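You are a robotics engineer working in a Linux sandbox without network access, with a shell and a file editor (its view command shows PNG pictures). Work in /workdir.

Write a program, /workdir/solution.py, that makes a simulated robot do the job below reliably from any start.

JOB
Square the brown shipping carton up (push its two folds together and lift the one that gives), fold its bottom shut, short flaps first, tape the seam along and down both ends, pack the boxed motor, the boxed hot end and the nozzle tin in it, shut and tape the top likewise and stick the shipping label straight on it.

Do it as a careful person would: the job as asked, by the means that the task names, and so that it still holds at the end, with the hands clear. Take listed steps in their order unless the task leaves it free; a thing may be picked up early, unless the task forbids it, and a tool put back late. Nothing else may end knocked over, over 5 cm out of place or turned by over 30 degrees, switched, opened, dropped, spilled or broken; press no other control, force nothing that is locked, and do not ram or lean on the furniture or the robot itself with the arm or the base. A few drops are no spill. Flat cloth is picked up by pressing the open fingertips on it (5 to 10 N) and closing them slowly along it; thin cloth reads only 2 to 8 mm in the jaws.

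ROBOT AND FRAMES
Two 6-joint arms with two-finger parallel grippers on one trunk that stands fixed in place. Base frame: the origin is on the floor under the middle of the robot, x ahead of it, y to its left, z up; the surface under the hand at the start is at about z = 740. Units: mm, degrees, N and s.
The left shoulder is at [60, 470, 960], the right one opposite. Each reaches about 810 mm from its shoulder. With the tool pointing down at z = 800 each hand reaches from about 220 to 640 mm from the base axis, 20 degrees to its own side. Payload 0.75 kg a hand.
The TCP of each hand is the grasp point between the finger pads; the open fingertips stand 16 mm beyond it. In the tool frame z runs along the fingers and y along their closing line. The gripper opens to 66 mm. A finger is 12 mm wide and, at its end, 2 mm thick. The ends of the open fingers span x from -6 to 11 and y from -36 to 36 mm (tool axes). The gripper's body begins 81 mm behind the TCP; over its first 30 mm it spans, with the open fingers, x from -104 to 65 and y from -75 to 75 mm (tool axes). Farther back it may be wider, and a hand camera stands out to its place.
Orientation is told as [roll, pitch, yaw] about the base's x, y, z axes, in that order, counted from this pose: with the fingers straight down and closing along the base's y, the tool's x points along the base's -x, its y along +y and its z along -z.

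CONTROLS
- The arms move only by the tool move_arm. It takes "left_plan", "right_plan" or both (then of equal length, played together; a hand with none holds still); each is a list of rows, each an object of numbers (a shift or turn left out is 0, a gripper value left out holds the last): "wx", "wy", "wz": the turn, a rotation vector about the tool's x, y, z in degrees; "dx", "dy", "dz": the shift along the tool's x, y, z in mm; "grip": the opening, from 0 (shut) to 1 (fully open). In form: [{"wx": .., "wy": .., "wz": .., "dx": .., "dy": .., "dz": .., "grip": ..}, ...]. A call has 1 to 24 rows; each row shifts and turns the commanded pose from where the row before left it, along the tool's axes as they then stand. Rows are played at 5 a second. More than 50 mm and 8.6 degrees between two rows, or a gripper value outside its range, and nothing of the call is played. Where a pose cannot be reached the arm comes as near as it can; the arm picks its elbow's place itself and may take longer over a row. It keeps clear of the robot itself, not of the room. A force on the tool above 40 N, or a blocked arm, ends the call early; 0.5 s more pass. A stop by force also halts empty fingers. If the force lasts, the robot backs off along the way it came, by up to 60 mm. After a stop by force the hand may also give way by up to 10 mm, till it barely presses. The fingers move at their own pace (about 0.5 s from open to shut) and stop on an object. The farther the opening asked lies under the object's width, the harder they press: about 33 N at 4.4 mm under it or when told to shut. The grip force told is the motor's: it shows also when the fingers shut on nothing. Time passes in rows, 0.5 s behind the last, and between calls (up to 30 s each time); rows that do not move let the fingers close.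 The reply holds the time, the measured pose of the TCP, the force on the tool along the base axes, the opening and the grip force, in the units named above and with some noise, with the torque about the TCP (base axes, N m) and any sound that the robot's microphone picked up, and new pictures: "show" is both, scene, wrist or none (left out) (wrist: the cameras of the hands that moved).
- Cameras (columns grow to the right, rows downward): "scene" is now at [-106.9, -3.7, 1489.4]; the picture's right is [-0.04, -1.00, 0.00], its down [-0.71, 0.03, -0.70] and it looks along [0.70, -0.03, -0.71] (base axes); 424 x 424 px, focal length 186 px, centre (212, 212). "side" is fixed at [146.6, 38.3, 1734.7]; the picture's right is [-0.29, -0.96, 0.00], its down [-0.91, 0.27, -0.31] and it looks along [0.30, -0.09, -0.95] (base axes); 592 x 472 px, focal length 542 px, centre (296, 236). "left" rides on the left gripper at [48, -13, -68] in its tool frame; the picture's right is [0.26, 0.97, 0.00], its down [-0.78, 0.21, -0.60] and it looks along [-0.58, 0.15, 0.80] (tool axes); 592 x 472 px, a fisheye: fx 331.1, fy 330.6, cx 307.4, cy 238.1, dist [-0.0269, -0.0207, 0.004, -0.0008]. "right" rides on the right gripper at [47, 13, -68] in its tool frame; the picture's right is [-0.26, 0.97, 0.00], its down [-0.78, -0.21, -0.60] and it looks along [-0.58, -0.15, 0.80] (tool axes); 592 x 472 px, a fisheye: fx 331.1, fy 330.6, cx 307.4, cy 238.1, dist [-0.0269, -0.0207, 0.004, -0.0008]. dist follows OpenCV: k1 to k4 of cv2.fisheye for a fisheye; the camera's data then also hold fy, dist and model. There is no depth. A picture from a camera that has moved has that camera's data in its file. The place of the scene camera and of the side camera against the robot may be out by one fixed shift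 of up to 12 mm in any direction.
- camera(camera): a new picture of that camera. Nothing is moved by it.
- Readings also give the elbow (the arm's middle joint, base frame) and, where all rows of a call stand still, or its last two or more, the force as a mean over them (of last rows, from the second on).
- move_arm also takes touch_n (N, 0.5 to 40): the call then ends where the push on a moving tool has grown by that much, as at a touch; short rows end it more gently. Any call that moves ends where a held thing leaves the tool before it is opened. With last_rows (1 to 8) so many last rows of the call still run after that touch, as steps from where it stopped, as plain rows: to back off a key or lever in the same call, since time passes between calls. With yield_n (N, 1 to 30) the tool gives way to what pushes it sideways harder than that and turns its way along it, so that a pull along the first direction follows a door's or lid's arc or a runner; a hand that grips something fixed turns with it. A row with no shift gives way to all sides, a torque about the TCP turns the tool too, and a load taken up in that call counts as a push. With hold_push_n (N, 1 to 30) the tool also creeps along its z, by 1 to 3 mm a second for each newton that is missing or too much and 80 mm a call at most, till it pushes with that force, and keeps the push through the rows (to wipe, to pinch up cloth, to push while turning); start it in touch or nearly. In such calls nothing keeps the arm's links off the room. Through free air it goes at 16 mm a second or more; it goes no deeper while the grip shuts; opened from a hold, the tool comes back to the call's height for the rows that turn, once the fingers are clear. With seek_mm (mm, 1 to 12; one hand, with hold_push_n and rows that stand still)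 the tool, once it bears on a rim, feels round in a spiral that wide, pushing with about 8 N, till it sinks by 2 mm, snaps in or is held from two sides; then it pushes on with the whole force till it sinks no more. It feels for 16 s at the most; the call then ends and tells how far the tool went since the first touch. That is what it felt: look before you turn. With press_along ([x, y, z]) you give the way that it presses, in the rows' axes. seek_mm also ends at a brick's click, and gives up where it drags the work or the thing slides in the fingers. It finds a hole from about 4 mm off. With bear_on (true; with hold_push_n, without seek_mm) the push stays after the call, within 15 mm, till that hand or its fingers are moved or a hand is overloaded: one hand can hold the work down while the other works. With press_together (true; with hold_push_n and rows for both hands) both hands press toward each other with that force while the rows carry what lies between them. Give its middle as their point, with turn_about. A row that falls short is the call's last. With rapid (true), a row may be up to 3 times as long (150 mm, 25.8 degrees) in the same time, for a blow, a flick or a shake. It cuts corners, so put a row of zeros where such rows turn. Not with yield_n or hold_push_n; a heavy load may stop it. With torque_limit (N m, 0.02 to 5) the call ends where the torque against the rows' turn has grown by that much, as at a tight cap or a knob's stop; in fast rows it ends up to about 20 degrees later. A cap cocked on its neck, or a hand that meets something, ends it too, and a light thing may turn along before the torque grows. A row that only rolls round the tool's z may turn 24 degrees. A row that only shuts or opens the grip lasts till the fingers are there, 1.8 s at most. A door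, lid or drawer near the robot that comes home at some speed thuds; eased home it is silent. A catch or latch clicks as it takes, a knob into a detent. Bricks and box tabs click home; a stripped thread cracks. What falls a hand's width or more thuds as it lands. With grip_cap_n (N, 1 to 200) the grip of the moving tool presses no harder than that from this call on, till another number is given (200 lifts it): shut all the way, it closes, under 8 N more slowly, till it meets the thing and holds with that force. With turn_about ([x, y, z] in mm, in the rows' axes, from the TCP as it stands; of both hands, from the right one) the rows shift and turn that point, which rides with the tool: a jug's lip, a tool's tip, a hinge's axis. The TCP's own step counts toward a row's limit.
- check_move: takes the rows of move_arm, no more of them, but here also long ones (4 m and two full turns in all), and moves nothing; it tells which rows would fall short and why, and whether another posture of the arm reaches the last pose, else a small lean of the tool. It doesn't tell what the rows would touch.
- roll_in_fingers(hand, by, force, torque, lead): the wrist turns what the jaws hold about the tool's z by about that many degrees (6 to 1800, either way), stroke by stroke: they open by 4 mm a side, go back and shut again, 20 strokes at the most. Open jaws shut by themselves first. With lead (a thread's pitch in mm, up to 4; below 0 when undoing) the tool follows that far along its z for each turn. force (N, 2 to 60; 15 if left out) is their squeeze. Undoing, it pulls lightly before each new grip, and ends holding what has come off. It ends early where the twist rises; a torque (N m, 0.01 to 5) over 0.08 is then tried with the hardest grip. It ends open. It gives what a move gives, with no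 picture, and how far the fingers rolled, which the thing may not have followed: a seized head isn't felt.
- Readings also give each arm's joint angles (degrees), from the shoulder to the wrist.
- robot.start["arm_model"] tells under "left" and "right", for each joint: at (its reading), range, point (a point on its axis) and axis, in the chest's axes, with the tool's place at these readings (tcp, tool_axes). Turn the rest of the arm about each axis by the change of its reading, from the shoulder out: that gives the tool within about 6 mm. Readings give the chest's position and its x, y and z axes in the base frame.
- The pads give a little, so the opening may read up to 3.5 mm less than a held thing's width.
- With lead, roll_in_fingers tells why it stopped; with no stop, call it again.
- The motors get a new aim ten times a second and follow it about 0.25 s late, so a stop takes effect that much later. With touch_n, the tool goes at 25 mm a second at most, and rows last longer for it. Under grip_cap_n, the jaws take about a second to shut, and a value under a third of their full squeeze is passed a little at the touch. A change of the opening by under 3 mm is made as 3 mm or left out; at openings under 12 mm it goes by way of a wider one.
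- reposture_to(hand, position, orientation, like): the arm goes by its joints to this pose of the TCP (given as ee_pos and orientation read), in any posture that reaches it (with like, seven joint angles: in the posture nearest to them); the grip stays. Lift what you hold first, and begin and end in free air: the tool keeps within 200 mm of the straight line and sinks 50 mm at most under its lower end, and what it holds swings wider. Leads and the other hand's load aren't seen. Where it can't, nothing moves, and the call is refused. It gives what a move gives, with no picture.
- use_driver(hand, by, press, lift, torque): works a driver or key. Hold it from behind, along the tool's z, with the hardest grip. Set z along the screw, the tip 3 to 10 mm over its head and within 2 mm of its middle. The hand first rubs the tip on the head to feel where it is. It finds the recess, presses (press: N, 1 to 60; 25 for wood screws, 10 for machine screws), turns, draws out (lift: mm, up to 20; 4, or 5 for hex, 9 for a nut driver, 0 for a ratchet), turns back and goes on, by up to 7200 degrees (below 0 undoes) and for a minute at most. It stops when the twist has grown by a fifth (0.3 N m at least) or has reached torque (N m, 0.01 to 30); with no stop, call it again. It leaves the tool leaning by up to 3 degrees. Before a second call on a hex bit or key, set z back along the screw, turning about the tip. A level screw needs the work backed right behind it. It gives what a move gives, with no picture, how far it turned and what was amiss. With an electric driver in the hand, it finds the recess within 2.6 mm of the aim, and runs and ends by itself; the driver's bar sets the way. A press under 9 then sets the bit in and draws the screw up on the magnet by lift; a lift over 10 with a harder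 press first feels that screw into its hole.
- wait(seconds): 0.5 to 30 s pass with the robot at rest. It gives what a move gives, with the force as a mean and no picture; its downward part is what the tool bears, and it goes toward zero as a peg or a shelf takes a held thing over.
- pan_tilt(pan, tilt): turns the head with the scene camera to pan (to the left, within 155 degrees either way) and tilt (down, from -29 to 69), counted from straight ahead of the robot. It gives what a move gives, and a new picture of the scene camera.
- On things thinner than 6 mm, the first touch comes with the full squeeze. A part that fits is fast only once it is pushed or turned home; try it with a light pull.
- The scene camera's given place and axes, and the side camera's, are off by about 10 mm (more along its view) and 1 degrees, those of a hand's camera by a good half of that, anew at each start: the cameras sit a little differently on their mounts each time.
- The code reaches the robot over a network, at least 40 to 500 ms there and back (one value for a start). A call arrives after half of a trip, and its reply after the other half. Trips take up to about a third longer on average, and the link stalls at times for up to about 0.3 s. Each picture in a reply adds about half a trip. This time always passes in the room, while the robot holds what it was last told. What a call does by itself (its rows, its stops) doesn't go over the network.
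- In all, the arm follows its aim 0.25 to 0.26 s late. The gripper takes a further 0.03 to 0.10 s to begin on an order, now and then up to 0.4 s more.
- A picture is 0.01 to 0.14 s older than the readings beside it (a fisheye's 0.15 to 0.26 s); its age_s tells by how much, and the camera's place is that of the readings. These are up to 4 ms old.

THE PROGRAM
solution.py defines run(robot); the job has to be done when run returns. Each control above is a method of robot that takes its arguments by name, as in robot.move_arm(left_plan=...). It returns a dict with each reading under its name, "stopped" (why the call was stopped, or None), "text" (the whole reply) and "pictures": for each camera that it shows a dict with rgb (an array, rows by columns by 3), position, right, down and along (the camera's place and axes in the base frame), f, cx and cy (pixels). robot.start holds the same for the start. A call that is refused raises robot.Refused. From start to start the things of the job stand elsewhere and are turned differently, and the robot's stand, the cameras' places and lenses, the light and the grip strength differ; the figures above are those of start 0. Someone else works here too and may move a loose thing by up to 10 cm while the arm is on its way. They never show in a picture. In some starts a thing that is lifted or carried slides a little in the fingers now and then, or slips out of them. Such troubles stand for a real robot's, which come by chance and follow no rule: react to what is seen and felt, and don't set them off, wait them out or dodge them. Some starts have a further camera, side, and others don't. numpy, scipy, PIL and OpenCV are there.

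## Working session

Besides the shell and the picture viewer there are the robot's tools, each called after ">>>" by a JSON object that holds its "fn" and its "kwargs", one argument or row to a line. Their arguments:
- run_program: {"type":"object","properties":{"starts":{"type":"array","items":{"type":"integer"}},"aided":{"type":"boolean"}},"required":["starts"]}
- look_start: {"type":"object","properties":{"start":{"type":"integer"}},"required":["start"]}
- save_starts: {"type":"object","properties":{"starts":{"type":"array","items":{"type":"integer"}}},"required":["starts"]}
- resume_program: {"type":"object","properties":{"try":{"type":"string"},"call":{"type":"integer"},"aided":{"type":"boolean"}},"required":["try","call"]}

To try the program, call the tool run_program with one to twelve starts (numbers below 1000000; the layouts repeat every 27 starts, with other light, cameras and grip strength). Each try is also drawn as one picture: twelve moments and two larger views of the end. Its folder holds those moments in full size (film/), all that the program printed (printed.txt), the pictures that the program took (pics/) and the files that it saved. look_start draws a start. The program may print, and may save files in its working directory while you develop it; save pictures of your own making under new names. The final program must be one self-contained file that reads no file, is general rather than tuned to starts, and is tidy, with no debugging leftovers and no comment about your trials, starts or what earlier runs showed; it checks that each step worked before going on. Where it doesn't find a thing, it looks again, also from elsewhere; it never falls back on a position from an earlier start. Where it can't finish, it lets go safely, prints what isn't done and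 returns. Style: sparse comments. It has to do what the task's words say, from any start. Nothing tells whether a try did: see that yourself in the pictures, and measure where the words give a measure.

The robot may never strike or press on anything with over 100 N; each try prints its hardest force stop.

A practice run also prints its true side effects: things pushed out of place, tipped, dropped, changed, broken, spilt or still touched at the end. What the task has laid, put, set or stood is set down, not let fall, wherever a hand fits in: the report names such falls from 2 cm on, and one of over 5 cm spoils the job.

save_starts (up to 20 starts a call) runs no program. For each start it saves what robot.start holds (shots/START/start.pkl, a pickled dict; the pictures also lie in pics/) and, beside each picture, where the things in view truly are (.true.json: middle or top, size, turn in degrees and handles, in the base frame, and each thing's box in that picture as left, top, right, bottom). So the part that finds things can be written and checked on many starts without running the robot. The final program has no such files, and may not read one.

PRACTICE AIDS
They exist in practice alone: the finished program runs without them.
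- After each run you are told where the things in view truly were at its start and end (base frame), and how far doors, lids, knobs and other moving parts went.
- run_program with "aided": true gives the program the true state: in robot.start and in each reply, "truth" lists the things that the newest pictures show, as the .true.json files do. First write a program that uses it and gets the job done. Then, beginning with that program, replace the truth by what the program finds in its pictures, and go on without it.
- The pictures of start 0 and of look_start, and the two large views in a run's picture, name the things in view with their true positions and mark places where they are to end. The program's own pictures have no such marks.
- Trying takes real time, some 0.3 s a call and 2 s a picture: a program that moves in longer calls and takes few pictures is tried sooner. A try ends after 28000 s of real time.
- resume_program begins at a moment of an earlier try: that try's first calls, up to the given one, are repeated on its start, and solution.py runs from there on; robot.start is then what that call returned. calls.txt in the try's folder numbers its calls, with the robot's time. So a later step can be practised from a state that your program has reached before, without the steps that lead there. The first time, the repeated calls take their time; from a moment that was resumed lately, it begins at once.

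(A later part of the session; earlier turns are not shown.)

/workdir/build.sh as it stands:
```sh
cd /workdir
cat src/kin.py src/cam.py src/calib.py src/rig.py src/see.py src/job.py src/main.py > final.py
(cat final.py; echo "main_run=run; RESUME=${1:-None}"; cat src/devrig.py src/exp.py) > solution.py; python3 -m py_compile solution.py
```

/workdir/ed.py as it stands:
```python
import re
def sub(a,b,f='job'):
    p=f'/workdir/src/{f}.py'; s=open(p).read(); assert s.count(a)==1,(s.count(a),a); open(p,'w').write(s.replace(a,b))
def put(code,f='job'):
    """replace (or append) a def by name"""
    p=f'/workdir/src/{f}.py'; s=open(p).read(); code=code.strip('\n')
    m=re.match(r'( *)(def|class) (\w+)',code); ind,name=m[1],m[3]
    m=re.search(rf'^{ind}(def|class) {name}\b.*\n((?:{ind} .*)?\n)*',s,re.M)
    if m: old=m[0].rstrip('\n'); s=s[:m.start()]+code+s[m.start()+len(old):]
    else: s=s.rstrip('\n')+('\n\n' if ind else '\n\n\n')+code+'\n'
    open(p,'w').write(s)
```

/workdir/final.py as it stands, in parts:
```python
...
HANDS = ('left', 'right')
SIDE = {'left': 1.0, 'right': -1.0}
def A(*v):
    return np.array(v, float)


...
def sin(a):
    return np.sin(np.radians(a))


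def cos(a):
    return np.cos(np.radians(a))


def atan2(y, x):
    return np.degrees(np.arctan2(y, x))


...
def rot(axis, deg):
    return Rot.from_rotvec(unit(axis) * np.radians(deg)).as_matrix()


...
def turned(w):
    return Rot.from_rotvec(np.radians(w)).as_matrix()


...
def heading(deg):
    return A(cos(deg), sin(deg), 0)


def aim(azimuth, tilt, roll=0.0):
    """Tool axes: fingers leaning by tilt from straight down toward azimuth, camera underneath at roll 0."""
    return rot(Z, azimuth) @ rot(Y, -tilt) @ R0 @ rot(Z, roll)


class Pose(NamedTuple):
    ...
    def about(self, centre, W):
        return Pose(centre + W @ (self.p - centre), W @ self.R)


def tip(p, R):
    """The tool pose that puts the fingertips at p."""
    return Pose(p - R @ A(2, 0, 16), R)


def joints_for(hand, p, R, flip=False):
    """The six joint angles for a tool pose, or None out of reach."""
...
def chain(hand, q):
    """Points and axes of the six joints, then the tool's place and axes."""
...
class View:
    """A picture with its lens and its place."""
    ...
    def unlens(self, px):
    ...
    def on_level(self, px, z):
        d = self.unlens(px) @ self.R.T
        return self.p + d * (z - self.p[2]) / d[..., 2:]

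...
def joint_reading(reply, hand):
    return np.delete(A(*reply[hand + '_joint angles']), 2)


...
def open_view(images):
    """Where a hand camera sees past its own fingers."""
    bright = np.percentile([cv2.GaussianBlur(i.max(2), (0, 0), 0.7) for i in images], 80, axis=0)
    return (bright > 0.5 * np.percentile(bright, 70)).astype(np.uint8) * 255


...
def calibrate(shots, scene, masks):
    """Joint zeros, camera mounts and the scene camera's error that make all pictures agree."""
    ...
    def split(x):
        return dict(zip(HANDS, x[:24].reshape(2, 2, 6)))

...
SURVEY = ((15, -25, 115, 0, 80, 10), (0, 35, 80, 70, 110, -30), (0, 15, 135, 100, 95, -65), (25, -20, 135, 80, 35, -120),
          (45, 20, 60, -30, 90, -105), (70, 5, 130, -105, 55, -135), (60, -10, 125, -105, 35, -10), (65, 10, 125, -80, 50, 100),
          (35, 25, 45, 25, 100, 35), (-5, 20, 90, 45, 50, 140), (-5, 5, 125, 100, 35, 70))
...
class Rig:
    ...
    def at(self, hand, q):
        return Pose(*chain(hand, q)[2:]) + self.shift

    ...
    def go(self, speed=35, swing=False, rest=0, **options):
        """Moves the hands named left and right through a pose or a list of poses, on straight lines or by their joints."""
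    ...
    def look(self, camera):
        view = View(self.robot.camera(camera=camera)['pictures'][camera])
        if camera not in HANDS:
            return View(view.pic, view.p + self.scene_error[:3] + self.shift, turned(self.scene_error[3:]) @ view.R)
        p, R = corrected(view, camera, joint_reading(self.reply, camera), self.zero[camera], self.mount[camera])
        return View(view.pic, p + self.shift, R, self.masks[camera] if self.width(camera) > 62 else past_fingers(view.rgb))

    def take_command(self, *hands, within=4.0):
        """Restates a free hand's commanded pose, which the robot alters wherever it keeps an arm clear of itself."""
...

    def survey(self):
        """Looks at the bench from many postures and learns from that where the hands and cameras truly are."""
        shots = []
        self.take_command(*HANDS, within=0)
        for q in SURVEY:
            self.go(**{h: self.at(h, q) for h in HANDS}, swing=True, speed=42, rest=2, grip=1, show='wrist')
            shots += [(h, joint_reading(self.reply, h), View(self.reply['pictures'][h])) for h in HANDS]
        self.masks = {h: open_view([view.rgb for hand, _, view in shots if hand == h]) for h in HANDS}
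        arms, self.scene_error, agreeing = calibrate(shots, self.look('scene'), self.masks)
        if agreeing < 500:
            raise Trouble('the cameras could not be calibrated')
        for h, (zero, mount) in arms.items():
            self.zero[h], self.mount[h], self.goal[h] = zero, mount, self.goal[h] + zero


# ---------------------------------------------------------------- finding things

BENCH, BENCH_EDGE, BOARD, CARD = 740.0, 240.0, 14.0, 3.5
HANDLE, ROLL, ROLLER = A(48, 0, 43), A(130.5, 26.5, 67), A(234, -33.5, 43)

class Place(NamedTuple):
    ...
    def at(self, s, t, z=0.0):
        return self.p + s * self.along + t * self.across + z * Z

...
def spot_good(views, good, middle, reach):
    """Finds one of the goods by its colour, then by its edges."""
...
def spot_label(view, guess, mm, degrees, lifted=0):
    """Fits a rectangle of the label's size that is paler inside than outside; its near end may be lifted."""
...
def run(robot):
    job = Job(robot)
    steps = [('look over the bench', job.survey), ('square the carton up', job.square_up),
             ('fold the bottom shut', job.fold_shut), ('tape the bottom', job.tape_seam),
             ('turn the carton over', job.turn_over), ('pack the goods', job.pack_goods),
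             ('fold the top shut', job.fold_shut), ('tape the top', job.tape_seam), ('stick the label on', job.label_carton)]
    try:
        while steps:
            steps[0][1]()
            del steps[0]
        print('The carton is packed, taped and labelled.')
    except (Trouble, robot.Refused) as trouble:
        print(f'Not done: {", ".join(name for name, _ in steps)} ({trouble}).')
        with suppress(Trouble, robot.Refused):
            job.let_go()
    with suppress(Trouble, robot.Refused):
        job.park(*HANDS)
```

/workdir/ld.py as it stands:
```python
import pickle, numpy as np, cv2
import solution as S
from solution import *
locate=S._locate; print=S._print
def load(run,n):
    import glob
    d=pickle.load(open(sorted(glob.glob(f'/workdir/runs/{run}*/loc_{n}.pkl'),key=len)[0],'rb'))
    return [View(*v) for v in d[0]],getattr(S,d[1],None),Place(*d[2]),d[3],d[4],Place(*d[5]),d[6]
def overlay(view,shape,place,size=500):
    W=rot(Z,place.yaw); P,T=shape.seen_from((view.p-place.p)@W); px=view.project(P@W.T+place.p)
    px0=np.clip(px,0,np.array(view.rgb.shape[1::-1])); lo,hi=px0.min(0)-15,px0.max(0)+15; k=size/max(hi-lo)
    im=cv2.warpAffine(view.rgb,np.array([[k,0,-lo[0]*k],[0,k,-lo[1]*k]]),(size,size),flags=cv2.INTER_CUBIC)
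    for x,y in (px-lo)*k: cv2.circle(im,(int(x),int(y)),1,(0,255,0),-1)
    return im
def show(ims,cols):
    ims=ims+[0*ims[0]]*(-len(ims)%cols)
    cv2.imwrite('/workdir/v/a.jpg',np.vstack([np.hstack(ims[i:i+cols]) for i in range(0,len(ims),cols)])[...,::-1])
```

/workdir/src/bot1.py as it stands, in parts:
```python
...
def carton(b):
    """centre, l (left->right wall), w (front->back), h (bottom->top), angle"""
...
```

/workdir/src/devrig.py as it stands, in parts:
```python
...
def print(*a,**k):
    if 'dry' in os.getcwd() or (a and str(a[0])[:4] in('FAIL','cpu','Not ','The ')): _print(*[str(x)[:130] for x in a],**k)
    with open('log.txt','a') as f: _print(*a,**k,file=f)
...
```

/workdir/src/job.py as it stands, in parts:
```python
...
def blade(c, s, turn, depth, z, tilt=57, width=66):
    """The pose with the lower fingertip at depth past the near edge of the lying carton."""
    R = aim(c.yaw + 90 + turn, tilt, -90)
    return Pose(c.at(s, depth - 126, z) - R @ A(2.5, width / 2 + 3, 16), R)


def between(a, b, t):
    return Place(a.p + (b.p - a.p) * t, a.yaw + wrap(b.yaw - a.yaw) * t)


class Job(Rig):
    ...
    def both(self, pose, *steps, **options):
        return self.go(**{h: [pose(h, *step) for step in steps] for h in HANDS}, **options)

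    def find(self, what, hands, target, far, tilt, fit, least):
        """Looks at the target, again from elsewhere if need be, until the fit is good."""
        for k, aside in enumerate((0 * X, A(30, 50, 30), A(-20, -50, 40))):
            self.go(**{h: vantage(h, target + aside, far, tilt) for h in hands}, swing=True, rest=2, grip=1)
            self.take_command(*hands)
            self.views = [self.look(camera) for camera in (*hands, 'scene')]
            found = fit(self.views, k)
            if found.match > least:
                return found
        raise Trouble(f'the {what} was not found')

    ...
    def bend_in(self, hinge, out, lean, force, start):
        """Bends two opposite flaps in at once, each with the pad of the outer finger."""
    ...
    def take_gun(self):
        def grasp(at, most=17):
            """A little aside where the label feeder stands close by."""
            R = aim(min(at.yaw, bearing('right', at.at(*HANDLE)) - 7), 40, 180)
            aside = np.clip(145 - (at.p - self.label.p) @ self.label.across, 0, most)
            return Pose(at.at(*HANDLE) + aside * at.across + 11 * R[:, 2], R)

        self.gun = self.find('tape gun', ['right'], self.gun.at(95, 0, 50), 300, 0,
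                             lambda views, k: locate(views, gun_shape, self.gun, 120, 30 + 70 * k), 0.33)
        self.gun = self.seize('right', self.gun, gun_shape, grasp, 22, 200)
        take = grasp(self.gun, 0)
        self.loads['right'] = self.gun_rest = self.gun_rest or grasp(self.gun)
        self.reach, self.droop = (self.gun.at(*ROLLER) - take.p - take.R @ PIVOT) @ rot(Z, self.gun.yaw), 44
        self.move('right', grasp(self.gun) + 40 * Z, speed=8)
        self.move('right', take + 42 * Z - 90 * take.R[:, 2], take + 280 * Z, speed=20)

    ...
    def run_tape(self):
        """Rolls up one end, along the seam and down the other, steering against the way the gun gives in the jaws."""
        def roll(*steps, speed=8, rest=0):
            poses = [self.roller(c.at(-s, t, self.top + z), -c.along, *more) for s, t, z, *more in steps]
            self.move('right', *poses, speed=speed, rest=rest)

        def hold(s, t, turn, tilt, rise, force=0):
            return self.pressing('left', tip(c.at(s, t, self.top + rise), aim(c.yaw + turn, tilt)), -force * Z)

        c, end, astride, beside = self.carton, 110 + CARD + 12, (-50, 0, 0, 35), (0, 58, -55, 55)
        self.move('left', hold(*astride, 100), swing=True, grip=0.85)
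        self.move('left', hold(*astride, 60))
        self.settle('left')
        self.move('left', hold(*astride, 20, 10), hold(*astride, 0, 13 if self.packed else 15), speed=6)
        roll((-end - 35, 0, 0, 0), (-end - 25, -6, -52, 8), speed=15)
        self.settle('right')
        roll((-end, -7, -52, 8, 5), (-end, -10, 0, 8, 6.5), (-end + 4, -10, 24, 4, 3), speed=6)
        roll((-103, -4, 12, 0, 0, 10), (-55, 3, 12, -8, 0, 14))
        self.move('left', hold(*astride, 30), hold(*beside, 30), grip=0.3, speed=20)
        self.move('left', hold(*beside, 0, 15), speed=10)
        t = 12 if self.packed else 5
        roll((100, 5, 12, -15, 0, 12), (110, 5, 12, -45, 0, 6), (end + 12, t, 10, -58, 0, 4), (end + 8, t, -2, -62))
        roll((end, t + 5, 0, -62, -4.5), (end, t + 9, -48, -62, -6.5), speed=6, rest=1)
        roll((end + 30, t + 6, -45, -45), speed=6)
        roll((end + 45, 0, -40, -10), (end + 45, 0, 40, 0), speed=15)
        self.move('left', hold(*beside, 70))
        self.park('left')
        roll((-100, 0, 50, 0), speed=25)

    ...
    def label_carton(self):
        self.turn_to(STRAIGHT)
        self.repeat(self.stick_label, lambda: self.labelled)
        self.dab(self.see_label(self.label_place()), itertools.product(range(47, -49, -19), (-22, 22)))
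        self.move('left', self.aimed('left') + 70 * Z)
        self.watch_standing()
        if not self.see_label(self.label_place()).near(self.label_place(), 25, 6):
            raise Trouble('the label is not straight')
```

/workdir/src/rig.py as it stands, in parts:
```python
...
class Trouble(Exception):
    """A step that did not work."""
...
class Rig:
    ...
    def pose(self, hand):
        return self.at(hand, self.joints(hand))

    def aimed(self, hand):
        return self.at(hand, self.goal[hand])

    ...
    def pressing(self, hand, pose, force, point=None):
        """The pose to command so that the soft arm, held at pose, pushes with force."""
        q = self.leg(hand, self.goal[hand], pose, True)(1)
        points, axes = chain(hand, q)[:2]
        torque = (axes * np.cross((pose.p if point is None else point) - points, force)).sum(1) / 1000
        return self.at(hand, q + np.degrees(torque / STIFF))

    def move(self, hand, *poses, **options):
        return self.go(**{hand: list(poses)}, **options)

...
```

View /workdir/v/a.jpg

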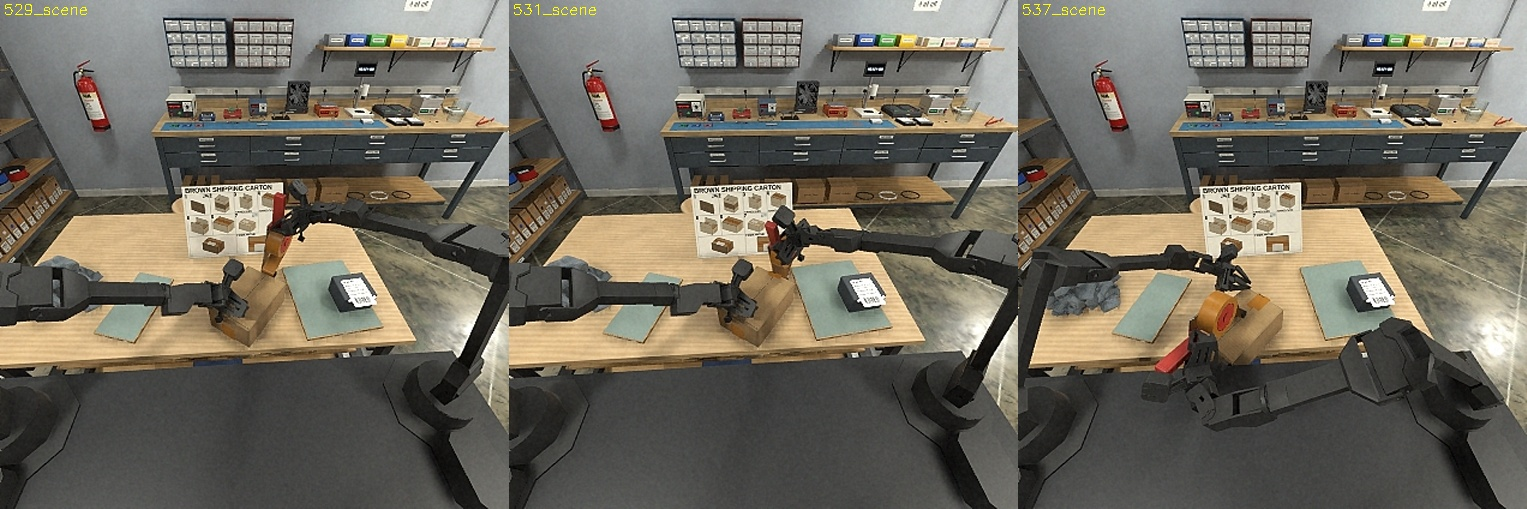

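```bash
cd /workdir; cat > z.py <<'EOF'
from ld import *
import glob,re
for d in sorted(glob.glob('runs/11[01]_*')):
    L=[l for l in pickle.load(open(d+'/log.pkl','rb')) if l[0]=='roll']
    G=[re.search(r'sk(\S+).*swz(\[.*?\]) w (\S+)',l).groups() for l in open(d+'/log.txt') if 'swz' in l]
    o=''
    for k in range(len(L)//8):
        l=L[8*k+1]; e=chain('right',l[5])[2]-chain('right',l[2])[2]
        l2=L[8*k+2]; e2=chain('right',l2[5])[2]-chain('right',l2[2])[2]
        o+=f" | {G[5*k][1]} sk{G[5*k][0]} e{e@heading(144):.0f},{e[2]:.0f} e2:{e2@heading(144):.0f},{e2[2]:.0f}"
    print(d[-3:],o)
EOF
./py z.py
```

```text
136  | [-87 1 19] sk-0 e2,-2 e2:-10,40 | [-86 11 19] sk0 e1,-3 e2:-9,40
137  | [-82 6 16] sk0 e3,-5 e2:-7,38 | [-84 1 15] sk0 e3,-5 e2:-7,37
139  | [-92 5 19] sk-0 e-0,-1 e2:-10,40 | [-95 -1 14] sk0 e-6,-3 e2:-9,37
141  | [-86 8 16] sk0 e2,-3 e2:-7,40 | [-84 4 18] sk-0 e2,-2 e2:-9,38
145  | [-89 4 16] sk-1 e1,-4 e2:-8,39 | [-90 10 16] sk-1 e1,1 e2:-7,42
149  | [-90 -0 23] sk0 e-1,-0 e2:-8,37 | [-84 -3 20] sk1 e-1,-3 e2:-9,36
150  | [-86 18 15] sk0 e1,-5 e2:-7,41 | [-92 -2 14] sk1 e-8,-5 e2:-7,38
151  | [-87 5 15] sk-1 e1,-5 e2:-9,40 | [-89 -1 14] sk-1 e-0,-5 e2:-12,38 | [-85 10 16] sk-1 e-0,-2 e2:-7,41
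152  | [-92 3 22] sk-0 e-1,2 e2:-8,39 | [-91 -1 19] sk-0 e0,-1 e2:-9,37
153 
154  | [-84 3 17] sk-0 e4,-3 e2:-8,39 | [-86 2 15] sk-0 e-0,-4 e2:-8,38
155  | [-91 2 20] sk-0 e1,-2 e2:-8,38 | [-89 1 15] sk-0 e1,-5 e2:-10,36
156  | [-87 7 18] sk0 e-0,-3 e2:-9,38 | [-87 6 21] sk-0 e1,-0 e2:-8,37
157  | [-89 19 14] sk-1 e1,-5 e2:-10,41 | [-86 3 18] sk-0 e1,-0 e2:-9,40
159  | [-91 15 14] sk-1 e-2,-5 e2:-8,41 | [-121 -2 6] sk-9 e-5,-7 e2:-32,-3 | [-86 14 21] sk-1 e2,2 e2:-8,41 | [-87 5 16] sk-1 e-1,-2 e2:-9,37
160  | [-85 4 18] sk-0 e1,-3 e2:-9,40 | [-84 4 17] sk1 e2,-3 e2:-8,37
161  | [-89 3 19] sk0 e-0,-3 e2:-10,38 | [-89 -1 20] sk1 e1,-0 e2:-6,37
164  | [-85 -0 24] sk0 e1,2 e2:-8,40 | [-87 -3 20] sk0 e0,0 e2:-6,38
176  | [-90 5 20] sk0 e1,-2 e2:-8,38 | [-86 -4 15] sk1 e2,-7 e2:-11,36
178  | [-88 2 19] sk-1 e-0,-3 e2:-10,37 | [-89 10 16] sk-0 e-0,-4 e2:-9,37
180  | [-88 7 17] sk-0 e1,-3 e2:-8,39 | [-89 3 20] sk0 e-1,-0 e2:-8,38
181  | [-85 9 19] sk1 e2,-1 e2:-10,41 | [-89 10 18] sk-0 e1,-3 e2:-11,37
```

```bash
cd /workdir; cat > /tmp/e.py <<'EOF'
from ed import *
sub("(-end + 4, -10, 24, 4, 3), speed=6)","(-end + 4, -10, 29, 4, 3), speed=6)")
sub('''        roll((-103, -4, 12, 0, 0, 10), (-55, 3, 12, -8, 0, 14))
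''','''        roll((-103, -4, 12, 0, 0, 10), (-55, 3, 12, -8, 0, 14))
        if self.pose('right').p[2] - self.aimed('right').p[2] < 15:
            raise Trouble('the roller did not get onto the seam')
''')
sub("(end + 8, t, -2, -62))","(end + 8, t, -5, -62))")
sub("roll((end, t + 5, 0, -62, -4.5)","roll((end, t + 5, -3, -62, -4.5)")
sub("itertools.product(range(47, -49, -19), (-22, 22))","itertools.product(range(47, -49, -19), (-25, 0, 25))")
EOF
./py /tmp/e.py; sh build.sh; ./py dry.py 2>&1 | tail -4; cat src/kin.py src/cam.py src/calib.py
```

```text
TROUBLE 106 the roller did not get onto the seam ['tape_seam:1217']
Not done: tape the bottom, turn the carton over, pack the goods, fold the top shut, tape the top, stick the label on (the roller d
cpu 3
dry ok
import itertools
import re
from contextlib import suppress
from typing import NamedTuple

import cv2
import numpy as np
from scipy.optimize import least_squares
from scipy.spatial.distance import cdist
from scipy.spatial.transform import Rotation as Rot

X, Y, Z = np.eye(3)
R0 = np.diag([-1.0, 1.0, -1.0])
HANDS = ('left', 'right')
SIDE = {'left': 1.0, 'right': -1.0}


def A(*v):
    return np.array(v, float)


def norm(v):
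    return float(np.linalg.norm(v))


def unit(v):
    return np.asarray(v, float) / norm(v)


def units(v):
    return v / np.linalg.norm(v, axis=-1, keepdims=True)


def sin(a):
    return np.sin(np.radians(a))


def cos(a):
    return np.cos(np.radians(a))


def atan2(y, x):
    return np.degrees(np.arctan2(y, x))


def wrap(a, period=360.0):
    return (a + period / 2) % period - period / 2


def rot(axis, deg):
    return Rot.from_rotvec(unit(axis) * np.radians(deg)).as_matrix()


def rotvec(R):
    return np.degrees(Rot.from_matrix(R).as_rotvec())


def turned(w):
    return Rot.from_rotvec(np.radians(w)).as_matrix()


def frame(z, x):
    z = unit(z)
    x = unit(x - z * (x @ z))
    return np.column_stack([x, np.cross(z, x), z])


def heading(deg):
    return A(cos(deg), sin(deg), 0)


def aim(azimuth, tilt, roll=0.0):
    """Tool axes: fingers leaning by tilt from straight down toward azimuth, camera underneath at roll 0."""
    return rot(Z, azimuth) @ rot(Y, -tilt) @ R0 @ rot(Z, roll)


class Pose(NamedTuple):
    p: np.ndarray
    R: np.ndarray

    def __add__(self, shift):
        return Pose(self.p + shift, self.R)

    def __sub__(self, shift):
        return Pose(self.p - shift, self.R)

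    def about(self, centre, W):
        return Pose(centre + W @ (self.p - centre), W @ self.R)


def tip(p, R):
    """The tool pose that puts the fingertips at p."""
    return Pose(p - R @ A(2, 0, 16), R)


def joints_for(hand, p, R, flip=False):
    """The six joint angles for a tool pose, or None out of reach."""
    s = SIDE[hand]
    w = p - 199.7 * R[:, 2] - A(60, 470 * s, 960)
    d = norm(w)
    if not 60 < d < 605:
        return None
    az = atan2(w[1], w[0])
    q2 = atan2(norm(w[:2]), w[2]) - np.degrees(np.arccos((305.85 ** 2 + d * d - 9e4) / (611.7 * d))) - 11.23
    q3 = 191.23 - np.degrees(np.arccos((305.85 ** 2 + 9e4 - d * d) / (600 * 305.85)))
    M = (rot(Z, az) @ rot(Y, q2 + q3)).T @ R
    k = -1.0 if flip else 1.0
    q5 = k * np.degrees(np.arccos(np.clip(M[2, 2], -1, 1)))
    q4 = atan2(k * M[1, 2], k * M[0, 2])
    q6 = atan2(k * M[2, 1], -k * M[2, 0])
    return A(-s * az, q2, q3, -s * q4, q5, -s * q6)


def chain(hand, q):
    """Points and axes of the six joints, then the tool's place and axes."""
    s = SIDE[hand]
    R = rot(Z, -s * q[0])
    shoulder, across = A(60, 470 * s, 960), R[:, 1]
    R = R @ rot(Y, q[1])
    elbow = shoulder + R @ A(59.55, 0, 300)
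    R = R @ rot(Y, q[2])
    fore = R[:, 2]
    wrist = elbow + 300 * fore
    R = R @ rot(Z, -s * q[3])
    pitch = R[:, 1]
    R = R @ rot(Y, q[4]) @ rot(Z, -s * q[5])
    points = np.array([shoulder, shoulder, elbow, wrist, wrist, wrist])
    axes = np.array([-s * Z, across, across, -s * fore, pitch, -s * R[:, 2]])
    return points, axes, wrist + 199.7 * R[:, 2], R


class View:
    """A picture with its lens and its place."""

    def __init__(self, pic, position=None, axes=None, mask=None):
        self.pic = pic
        self.rgb = np.asarray(pic['rgb'])
        self.p = np.array(pic['position'], float) if position is None else position
        self.R = frame(pic['along'], np.array(pic['right'], float)) if axes is None else axes
        self.f = A(pic['f'], pic.get('fy', pic['f']))
        self.c = A(pic['cx'], pic['cy']) - 0.5
        self.dist = pic.get('dist')
        self.mask = np.full(self.rgb.shape[:2], 255, np.uint8) if mask is None else mask

    def bend(self, t):
        k, s = self.dist, t * t
        return t * (1 + s * (k[0] + s * (k[1] + s * (k[2] + s * k[3]))))

    def lens(self, q):
        if self.dist is None:
            return q[..., :2] / np.maximum(q[..., 2:], 1e-3) * self.f + self.c
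        r = np.hypot(q[..., 0], q[..., 1]) + 1e-9
        return q[..., :2] * (self.bend(np.minimum(np.arctan2(r, q[..., 2]), 1.5)) / r)[..., None] * self.f + self.c

    def unlens(self, px):
        n = (np.asarray(px, float) - self.c) / self.f
        r = np.hypot(n[..., 0], n[..., 1]) + 1e-9
        t = np.arctan(r)
        if self.dist is not None:
            for _ in range(15):
                t = t + r - self.bend(t)
        return np.concatenate([n * (np.sin(t) / r)[..., None], np.cos(t)[..., None]], -1)

    def project(self, P):
        return self.lens((np.asarray(P, float) - self.p) @ self.R)

    def on_level(self, px, z):
        d = self.unlens(px) @ self.R.T
        return self.p + d * (z - self.p[2]) / d[..., 2:]

    def sample(self, P, image=None):
        px = self.project(P).astype(np.float32)
        return cv2.remap(self.rgb if image is None else image, px[..., 0], px[..., 1], cv2.INTER_LINEAR)


# ---------------------------------------------------------------- self-calibration

SHEETS = ((A(200, -650, 765), X, Y, 600, 1400), (A(690, -280, 700), unit(A(92, 0, 133)), Y, 420, 560))


def joint_reading(reply, hand):
    return np.delete(A(*reply[hand + '_joint angles']), 2)


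def corrected(view, hand, q, zero, mount):
    """Place and axes of a hand camera, given the joints' zero errors and the mount's error."""
    p0, R0_ = chain(hand, q)[2:]
    p1, R1 = chain(hand, q + zero)[2:]
    return p1 + R1 @ (R0_.T @ (view.p - p0) + mount[:3]), R1 @ turned(mount[3:]) @ R0_.T @ view.R


def open_view(images):
    """Where a hand camera sees past its own fingers."""
    bright = np.percentile([cv2.GaussianBlur(i.max(2), (0, 0), 0.7) for i in images], 80, axis=0)
    return (bright > 0.5 * np.percentile(bright, 70)).astype(np.uint8) * 255


def past_fingers(image):
    """The same from a single picture, for fingers that are not fully open."""
    bright = cv2.GaussianBlur(image.max(2), (0, 0), 1.5)
    return cv2.morphologyEx((bright > 0.4 * np.percentile(bright, 75)).astype(np.uint8) * 255, cv2.MORPH_CLOSE, np.ones((9, 9)))


def features(view, mask):
    """Keypoints of a picture laid flat on the bench and on a slope behind it."""
    sift = cv2.SIFT_create(contrastThreshold=0.012, edgeThreshold=8, enable_precise_upscale=True)
    grey, found = cv2.cvtColor(view.rgb, cv2.COLOR_RGB2GRAY), []
    for origin, a, b, rows, cols in SHEETS:
        P = origin + np.arange(rows)[:, None, None] * a + np.arange(cols)[:, None] * b
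        flat, rays = view.sample(P, grey), units(P - view.p)
        seen = (view.sample(P, mask) > 250) & (rays @ view.R[:, 2] > 0.3) & (np.abs(rays @ np.cross(a, b)) > 0.35)
        room = cv2.distanceTransform(seen.astype(np.uint8), cv2.DIST_L2, 3)
        keys = {k.pt: k for k in sift.detect(flat) if 2.5 < k.size < 20 and room[int(k.pt[1]), int(k.pt[0])] > 1.5 * k.size + 5}
        keys = sorted(keys.values(), key=lambda k: -k.response)[:400]
        if len(keys) < 5:
            found.append(None)
            continue
        for k in keys:
            k.angle = 0
        keys, words = sift.compute(flat, keys)
        places = origin + np.array([k.pt for k in keys]) @ np.array([b, a])
        found.append((places, units(places - view.p) @ view.R, np.sqrt(words / (words.sum(1, keepdims=True) + 1e-9))))
    return found


def matches(found):
    """Rows of: two pictures' numbers and the rays on which they see the same point."""
    rows = []
    for a, b in itertools.combinations(range(len(found)), 2):
        for F, G in zip(found[a], found[b]):
            if F is None or G is None:
                continue
            like = F[2] @ G[2].T * (cdist(F[0], G[0]) < 140)
            j, top = like.argmax(1), np.sort(like, 1)
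            ok = (like.argmax(0)[j] == np.arange(len(j))) & (1 - top[:, -1] < 0.55 * (1 - top[:, -2])) & (top[:, -1] > 0.9)
            if ok.sum() >= 5:
                rows.append(np.column_stack([np.tile([a, b], (ok.sum(), 1)), F[1][ok], G[1][j[ok]]])[:60])
    return np.vstack(rows) if rows else np.zeros((0, 8))


def finger_tips(view, mask, p, R):
    """The camera's rays to the corners of the two open fingertips."""
    tips = []
    for side in (-1, 1):
        ys, xs = np.meshgrid(np.arange(27, 38, 0.1) * side, np.arange(-10, 20, 0.1))
        P = p + np.stack([xs, ys, 0 * xs + 16], -1) @ R.T
        lead = np.where(view.sample(P, mask) < 128, xs - 0.7 * side * ys, -99)
        tips.append(P[lead >= lead.max() - 0.4].mean(0))
    return units(np.array(tips) - view.p) @ view.R


def calibrate(shots, scene, masks):
    """Joint zeros, camera mounts and the scene camera's error that make all pictures agree."""
    found = [features(view, masks[hand]) for hand, _, view in shots]
    rows = matches(found + [features(scene, scene.mask)])
    a, b = rows[:, :2].T.astype(int)
    last = {hand: (q, view) for hand, q, view in shots}

    def split(x):
        return dict(zip(HANDS, x[:24].reshape(2, 2, 6)))

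    def misses(x):
        arms = split(x)
        poses = [corrected(view, hand, q, *arms[hand]) for hand, q, view in shots]
        p, R = map(np.array, zip(*poses, (scene.p + x[24:27], turned(x[27:]) @ scene.R)))
        da, db = np.einsum('nij,nj->ni', R[a], rows[:, 2:5]), np.einsum('nij,nj->ni', R[b], rows[:, 5:])
        na, nb = np.cross(da, p[b] - p[a]), np.cross(db, p[b] - p[a])
        out = [331 * (na * db).sum(1) / np.sqrt((na * na + nb * nb).sum(1) + 400)]
        for hand, (q, view) in last.items():
            eye, axes = corrected(view, hand, q, *arms[hand])
            tcp, tool = chain(hand, q + arms[hand][0])[2:]
            eye, d = (eye - tcp) @ tool, tips[hand] @ axes.T @ tool
            out.append((eye + d * (16 - eye[2]) / d[:, 2:])[:, :2].ravel() - A(6.8, -33.5, 6.8, 33.5))
        return np.concatenate(out)

    spread = A(*[2, 1, 1, 3, 3, 3, 6, 6, 6, 1.5, 1.5, 1.5] * 2, 15, 15, 15, 1.5, 1.5, 1.5)
    x = np.zeros(30)
    for scale in (30, 30, 15, 15, 8, 8, 4, 4, 2, 2, 1, 1, 1, 0.7, 0.7, 0.7):
        tips = {hand: finger_tips(View(view.pic, *corrected(view, hand, q, *split(x)[hand])), masks[hand],
                                  *chain(hand, q + split(x)[hand][0])[2:]) for hand, (q, view) in last.items()}
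        r = misses(x)
        weight = 1 / (3 * scale * (1 + (r / scale) ** 2))
        weight[-8:] = 3 if scale < 3 else 0
        J = np.column_stack([(misses(x + 1e-3 * e) - r) * 1e3 * weight for e in np.eye(30)])
        x = x - np.linalg.solve(J.T @ J + np.diag(spread ** -2), J.T @ (r * weight) + x / spread ** 2)
    return split(x), x[24:], int((np.abs(r) < 1).sum())
```

```bash
cd /workdir; cat > z.py <<'EOF'
import ast,re
s=open('final.py').read(); t=ast.parse(s)
names=set()
for n in ast.walk(t):
    if isinstance(n,(ast.FunctionDef,ast.ClassDef)): names.add(n.name)
    if isinstance(n,ast.alias): names.add(n.asname or n.name)
    if isinstance(n,ast.Name) and isinstance(n.ctx,ast.Store): names.add(n.id)
    if isinstance(n,ast.Attribute) and isinstance(n.ctx,ast.Store): names.add(n.attr)
    if isinstance(n,ast.arg): names.add(n.arg)
for n in sorted(names):
    if len(re.findall(r'\b'+n+r'\b',s))<2: print('unused',n)
for n in ('unlens','flip','on_level'): print(n,[i+1 for i,l in enumerate(s.split('\n')) if re.search(r'\b'+n+r'\b',l)])
print(max(map(len,s.split('\n'))), sum(len(l)>130 for l in s.split('\n')))
EOF
./py z.py; grep -n "on_level\|unlens\|flip" *.py | grep -v "^t[0-9]\|^final\|^solution" | cut -c1-80 | head; cat dry_extra.py | head -30; grep -n "def \|Job\." dry.py | head -30
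```

```text
unused __add__
unused __sub__
unused least_squares
unused on_level
unused run
unlens [155, 168]
flip [96, 107]
on_level [167]
151 11
z.py:12:for n in ('unlens','flip','on_level'): print(n,[i+1 for i,l in enumerate
S.gunstate=lambda b:None
S.spot_good=lambda v,g,m,r:S.Place(S.A(dict(m=570,e=480,t=340)[g.name.split()[-1][0]],350,754),-70,(),1)
_sz=S.Job.seize
def sz(s,h,t,sh,g,w,f):
    s.width=lambda h:w
    return _sz(s,h,t,sh,g,w,f)
S.Job.seize=sz
_tb=S.Job.take_back_flap
def tb(s):
    s.width=lambda h:2.5
    return _tb(s)
S.Job.take_back_flap=tb
S.Rig.take_command=lambda *a,**k:None
KEY=np.array([[x,y,16] for x in(-6,11) for y in(-36,36)]+[[0,y,-75] for y in(-75,-40,0,40,75)]+[[58,0,-62],[47,0,-53]]+[[x,y,z] for x in(-107,-63) for y in(-20,20) for z in(-96,-134)]+[[0,0,-150],[0,0,-200]],float)
def gap(s,h,q):
    c=s.carton; B=s.model(*c.angles[:1 if s.model in(S.lying,S.on_side) else 5]).blocks; p,R=s.at(h,q); P=(p+KEY@R.T-c.p)@S.rot(S.Z,c.yaw)
    u=(P-B[:,:1])@np.linalg.inv(B[:,1:]); d=np.linalg.norm((u-np.clip(u,0,1))@B[:,1:],axis=-1); return d.min(),d.min(0).argmin()
_go=S.Rig.go; _pl=S.Rig.play; SW=[0]
def go(s,**k):
    SW[0]=k.get('swing'); return _go(s,**k)
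def play(s,paths,**k):
    if SW[0]:
        for h,qs in paths.items():
            d=[gap(s,h,q) for q in qs]; i=int(np.argmin([x[0] for x in d]))
            if d[i][0]<18: print('NEAR',[f'{f.name}:{f.lineno}' for f in traceback.extract_stack() if f.name not in('go','both','move','play','grip','park','g','find','watch','watch_standing')][-1],h,round(d[i][0]),KEY[d[i][1]],i,len(qs))
    SW[0]=0; return _pl(s,paths,**k)
S.Rig.go=go; S.Rig.play=play
def sv(s): s.masks={h:None for h in S.HANDS}
S.Job.survey=sv
_st=S.Job.seam_is_taped
7:    def camera(s,camera): return start
8:    def wait(s,**k): return start
9:    def reposture_to(s,**k): return start
10:def play(self,paths,grip=None,show=None,**o):
```

```bash
cd /workdir; cat > /tmp/e.py <<'EOF'
from ed import *
import re
sub("import itertools\n",'"""Squares up, folds, tapes, packs and labels the shipping carton. Lengths are in mm, angles in degrees."""\nimport itertools\n','kin')
sub("from scipy.optimize import least_squares\n","",'kin')
sub("def joints_for(hand, p, R, flip=False):","def joints_for(hand, p, R):",'kin')
sub('''    k = -1.0 if flip else 1.0
    q5 = k * np.degrees(np.arccos(np.clip(M[2, 2], -1, 1)))
    q4 = atan2(k * M[1, 2], k * M[0, 2])
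    q6 = atan2(k * M[2, 1], -k * M[2, 0])
''','''    q4, q5, q6 = atan2(M[1, 2], M[0, 2]), np.degrees(np.arccos(np.clip(M[2, 2], -1, 1))), atan2(M[2, 1], -M[2, 0])
''','kin')
s=open('src/cam.py').read()
s=re.sub(r'    def unlens.*?(?=    def project)','',s,flags=re.S); s=re.sub(r'    def on_level.*?(?=    def sample)','',s,flags=re.S)
open('src/cam.py','w').write(s)
put('''
def corrected(view, hand, q, zero, mount):
    """Place and axes of a hand camera, given the joints' zero errors and the mount's error."""
    read, true = (Pose(*chain(hand, angles)[2:]) for angles in (q, q + zero))
    return true.p + true.R @ (read.R.T @ (view.p - read.p) + mount[:3]), true.R @ turned(mount[3:]) @ read.R.T @ view.R
''','calib')
put('''
    def survey(self):
        """Looks at the bench from many postures and learns from that where the hands and cameras truly are."""
        shots = []
        self.take_command(*HANDS, within=0)
        for aside in (0, -6):
            for q in SURVEY + A(aside, 0, 0, 0, 0, 0):
                self.go(**{h: self.at(h, q) for h in HANDS}, swing=True, speed=42, rest=2, grip=1, show='wrist')
                shots += [(h, joint_reading(self.reply, h), View(self.reply['pictures'][h])) for h in HANDS]
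            self.masks = {h: open_view([view.rgb for hand, _, view in shots if hand == h]) for h in HANDS}
            arms, scene_error, agreeing = calibrate(shots, self.look('scene'), self.masks)
            if agreeing >= 500:
                break
        else:
            raise Trouble('the cameras could not be calibrated')
        self.scene_error = scene_error
        for h, (zero, mount) in arms.items():
            self.zero[h], self.mount[h], self.goal[h] = zero, mount, self.goal[h] + zero
''','rig')
sub("    except (Trouble, robot.Refused) as trouble:","    except Exception as trouble:",'main')
EOF
./py /tmp/e.py; sh build.sh; awk 'length>128 {print NR": "$0}' final.py
```

```text
646:         axes = [np.arange(-k, k + 1) * d for k, d in ((n, step), (n, step), (int(rise > 0 and n < 3), step), (m * (degrees > 0), spin))]
655:                 tries = np.arange(low, high + 0.1, fine) if step > 0.3 * coarse else np.unique(np.clip(angles[k] + fine * np.arange(-2, 3), low, high))
683:     blocks = [cuboid(137, 21, 28, 58, 2), (A(93, -11, 19), 75 * X, 75 * Y, 48 * Z), (ROLLER - A(11, 5, 25.5), 22 * X, 10 * Y, 51 * Z)]
916:             pose = tip(c.at(-40 - 150 * cos(a) - gap, -12, 5 * abs(sin(lean)) + np.clip(a / 5 - 7, 0, 8) + rise), aim(c.yaw, lean))
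920:             return self.pressing('right', blade(c, 130, 12, 36, max(28, 8 + 150 * sin(a)), min(90, 58 + 0.7 * a), 3), -force * c.along)
1073:         self.bend_in({h: c.at(-11 * SIDE[h], 75 * SIDE[h], self.top - CARD) for h in HANDS}, {h: SIDE[h] * c.across for h in HANDS},
1221:         self.both(squeeze, *[(between(c, end, a / 90), 150 - a / 8 + 25 * sin(2 * a), a, 0, 6) for a in (25, 45, 65, 90)], speed=20)
1279:         found = self.find(good.name, ['left'], board + A(-25, 0, 25), 310, 0, lambda views, k: spot_good(views[:1], good, board, 180), 0.4)
1290:         self.find(good.name, ['left'], c.at(0, 0, 30), 330, 0, lambda views, k: spot_good(views[:1], good, c.at(0, 0, 7), 100), 0.3)
1302:         self.label = self.find('label', ['right'], self.label.p, 230, 0, lambda views, k: spot_label(views[0], self.label, 120, 40), 0.65)
1345:                 self.move('right', self.aimed('right').about(label.p, rot(Z, goal.yaw - label.yaw)) + (goal.p - label.p), speed=6, rest=1)
```

```bash
cd /workdir; cat > /tmp/e.py <<'EOF'
from ed import *
sub('''        axes = [np.arange(-k, k + 1) * d for k, d in ((n, step), (n, step), (int(rise > 0 and n < 3), step), (m * (degrees > 0), spin))]
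''','''        counts = n, n, int(rise > 0 and n < 3), m * (degrees > 0)
        axes = [np.arange(-k, k + 1) * d for k, d in zip(counts, (step, step, step, spin))]
''','see')
sub('''                tries = np.arange(low, high + 0.1, fine) if step > 0.3 * coarse else np.unique(np.clip(angles[k] + fine * np.arange(-2, 3), low, high))
''','''                nearby = np.unique(np.clip(angles[k] + fine * np.arange(-2, 3), low, high))
                tries = np.arange(low, high + 0.1, fine) if step > 0.3 * coarse else nearby
''','see')
sub('''(A(93, -11, 19), 75 * X, 75 * Y, 48 * Z), (ROLLER''','''(A(93, -11, 19), 75 * X, 75 * Y, 48 * Z),
              (ROLLER''','see')
sub('''            pose = tip(c.at(-40 - 150 * cos(a) - gap, -12, 5 * abs(sin(lean)) + np.clip(a / 5 - 7, 0, 8) + rise), aim(c.yaw, lean))
''','''            height = 5 * abs(sin(lean)) + np.clip(a / 5 - 7, 0, 8) + rise
            pose = tip(c.at(-40 - 150 * cos(a) - gap, -12, height), aim(c.yaw, lean))
''')
sub('''            return self.pressing('right', blade(c, 130, 12, 36, max(28, 8 + 150 * sin(a)), min(90, 58 + 0.7 * a), 3), -force * c.along)
''','''            pose = blade(c, 130, 12, 36, max(28, 8 + 150 * sin(a)), min(90, 58 + 0.7 * a), 3)
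            return self.pressing('right', pose, -force * c.along)
''')
sub('''        self.bend_in({h: c.at(-11 * SIDE[h], 75 * SIDE[h], self.top - CARD) for h in HANDS}, {h: SIDE[h] * c.across for h in HANDS},
                     {h: aim(c.yaw + 90 - 90 * SIDE[h], 30) for h in HANDS}, 9, dict(left=c.angles[3], right=c.angles[1]))
''','''        hinge = {h: c.at(-11 * SIDE[h], 75 * SIDE[h], self.top - CARD) for h in HANDS}
        lean = {h: aim(c.yaw + 90 - 90 * SIDE[h], 30) for h in HANDS}
        self.bend_in(hinge, {h: SIDE[h] * c.across for h in HANDS}, lean, 9, dict(left=c.angles[3], right=c.angles[1]))
''')
sub('''        self.both(squeeze, *[(between(c, end, a / 90), 150 - a / 8 + 25 * sin(2 * a), a, 0, 6) for a in (25, 45, 65, 90)], speed=20)
''','''        turning = [(between(c, end, a / 90), 150 - a / 8 + 25 * sin(2 * a), a, 0, 6) for a in (25, 45, 65, 90)]
        self.both(squeeze, *turning, speed=20)
''')
sub('''310, 0, lambda views, k: spot_good(views[:1], good, board, 180), 0.4)''','''310, 0,
                          lambda views, k: spot_good(views[:1], good, board, 180), 0.4)''')
sub('''330, 0, lambda views, k: spot_good(views[:1], good, c.at(0, 0, 7), 100), 0.3)''','''330, 0,
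                  lambda views, k: spot_good(views[:1], good, c.at(0, 0, 7), 100), 0.3)''')
sub('''230, 0, lambda views, k: spot_label(views[0], self.label, 120, 40), 0.65)''','''230, 0,
                               lambda views, k: spot_label(views[0], self.label, 120, 40), 0.65)''')
sub('''                self.move('right', self.aimed('right').about(label.p, rot(Z, goal.yaw - label.yaw)) + (goal.p - label.p), speed=6, rest=1)
''','''                straight = self.aimed('right').about(label.p, rot(Z, goal.yaw - label.yaw))
                self.move('right', straight + (goal.p - label.p), speed=6, rest=1)
''')
EOF
./py /tmp/e.py; sh build.sh; cat > z.py <<'EOF'
from ld import *
import glob,collections
D=collections.defaultdict(list)
for f in glob.glob('runs/1[01][019]_*/loc_*.pkl'):
    if f[5:8] not in('109','110','111'): continue
    v,m,g,a,k,r,T=pickle.load(open(f,'rb'))
    key=m
    if m=='shape': key+=f" z{g[0][2]:.0f}" if a[0]==28 else ' close'
    if m=='shape' and a[0]==28: key+=' tin' if a[1]==0 else ' box'
    if m in('gun_shape','spot_label'): key+=f' {a[0]}'+(' lifted' if m=='spot_label' and len(a)>2 and a[2] else '')
    D[key].append((r[3],f[5:]))
for k,v in sorted(D.items()):
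    v.sort(); print(k,len(v),'med %.2f'%v[len(v)//2][0],[(round(a,2),b.replace('_start','s').replace('/loc_',':')[:-4]) for a,b in v[:4]])
EOF
./py z.py
```

```text
board_shape 32 med 0.47 [(np.float64(0.44), '109s113:23'), (np.float64(0.45), '111s181:23'), (np.float64(0.45), '109s115:23'), (np.float64(0.45), '110s149:23')]
gun_shape 120 81 med 0.60 [(np.float64(0.16), '110s153:201'), (np.float64(0.16), '110s153:247'), (np.float64(0.16), '110s153:231'), (np.float64(0.17), '110s153:275')]
gun_shape 42 138 med 0.79 [(np.float64(0.68), '110s137:464'), (np.float64(0.69), '109s108:507'), (np.float64(0.7), '111s176:480'), (np.float64(0.71), '109s108:204')]
held_gun_shape 118 med 0.35 [(np.float64(0.31), '111s161:188'), (np.float64(0.31), '111s160:179'), (np.float64(0.31), '111s161:198'), (np.float64(0.31), '111s160:169')]
lying 71 med 0.37 [(np.float64(0.31), '110s149:20'), (np.float64(0.32), '109s115:35'), (np.float64(0.32), '111s178:37'), (np.float64(0.33), '111s178:20')]
on_side 31 med 0.42 [(np.float64(0.36), '109s115:298'), (np.float64(0.39), '111s160:259'), (np.float64(0.39), '111s161:280'), (np.float64(0.39), '111s178:272')]
shape close 198 med 0.82 [(np.float64(0.24), '110s141:369'), (np.float64(0.37), '110s141:366'), (np.float64(0.43), '110s136:372'), (np.float64(0.46), '109s115:356')]
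shape z747 box 62 med 0.71 [(np.float64(0.53), '109s23:338'), (np.float64(0.58), '111s161:359'), (np.float64(0.59), '109s111:359'), (np.float64(0.6), '109s116:363')]
shape z747 tin 31 med 0.82 [(np.float64(0.63), '109s116:390'), (np.float64(0.71), '110s139:378'), (np.float64(0.71), '109s23:368'), (np.float64(0.76), '111s161:387')]
shape z754 box 64 med 0.62 [(np.float64(0.29), '111s176:312'), (np.float64(0.48), '109s113:298'), (np.float64(0.49), '109s121:291'), (np.float64(0.49), '109s117:401')]
shape z754 tin 32 med 0.88 [(np.float64(0.82), '110s141:385'), (np.float64(0.86), '111s161:366'), (np.float64(0.87), '109s115:380'), (np.float64(0.87), '109s108:396')]
spot_label 120 63 med 0.97 [(np.float32(0.86), '110s141:27'), (np.float32(0.89), '110s152:27'), (np.float32(0.9), '110s150:26'), (np.float32(0.92), '111s176:560')]
spot_label 50 60 med 0.97 [(np.float32(0.87), '110s137:583'), (np.float32(0.89), '109s113:681'), (np.float32(0.89), '109s113:663'), (np.float32(0.91), '110s137:600')]
spot_label 50 lifted 34 med 0.72 [(np.float32(0.64), '111s156:588'), (np.float32(0.66), '111s164:567'), (np.float32(0.66), '111s159:721'), (np.float32(0.67), '111s181:566')]
upright 514 med 0.41 [(np.float64(0.31), '111s159:688'), (np.float64(0.32), '111s159:613'), (np.float64(0.32), '109s113:660'), (np.float64(0.32), '111s159:681')]
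upside_down 387 med 0.35 [(np.float64(0.27), '109s108:272'), (np.float64(0.27), '109s108:265'), (np.float64(0.28), '110s139:89'), (np.float64(0.28), '110s139:77')]
```

```bash
cd /workdir; cat > /tmp/e.py <<'EOF'
from ed import *
sub("            if found.match > least:","            if found.match > least * (1 - 0.06 * k):")
EOF
./py /tmp/e.py; sh build.sh; cat >> dry_extra.py <<'EOF'
_rtp=S.Job.run_tape
def rtp(s):
    s.pose=lambda h:s.aimed(h)+40*S.Z*(h=='right')
    try: _rtp(s)
    finally: del s.pose
S.Job.run_tape=rtp
EOF
./py dry.py 2>&1 | tail -4
```

```text
WARN turn_carton:1000 right 1 [262 -222 1003] [51 14 127 36 12 -48]
The carton is packed, taped and labelled.
cpu 4
dry ok
```

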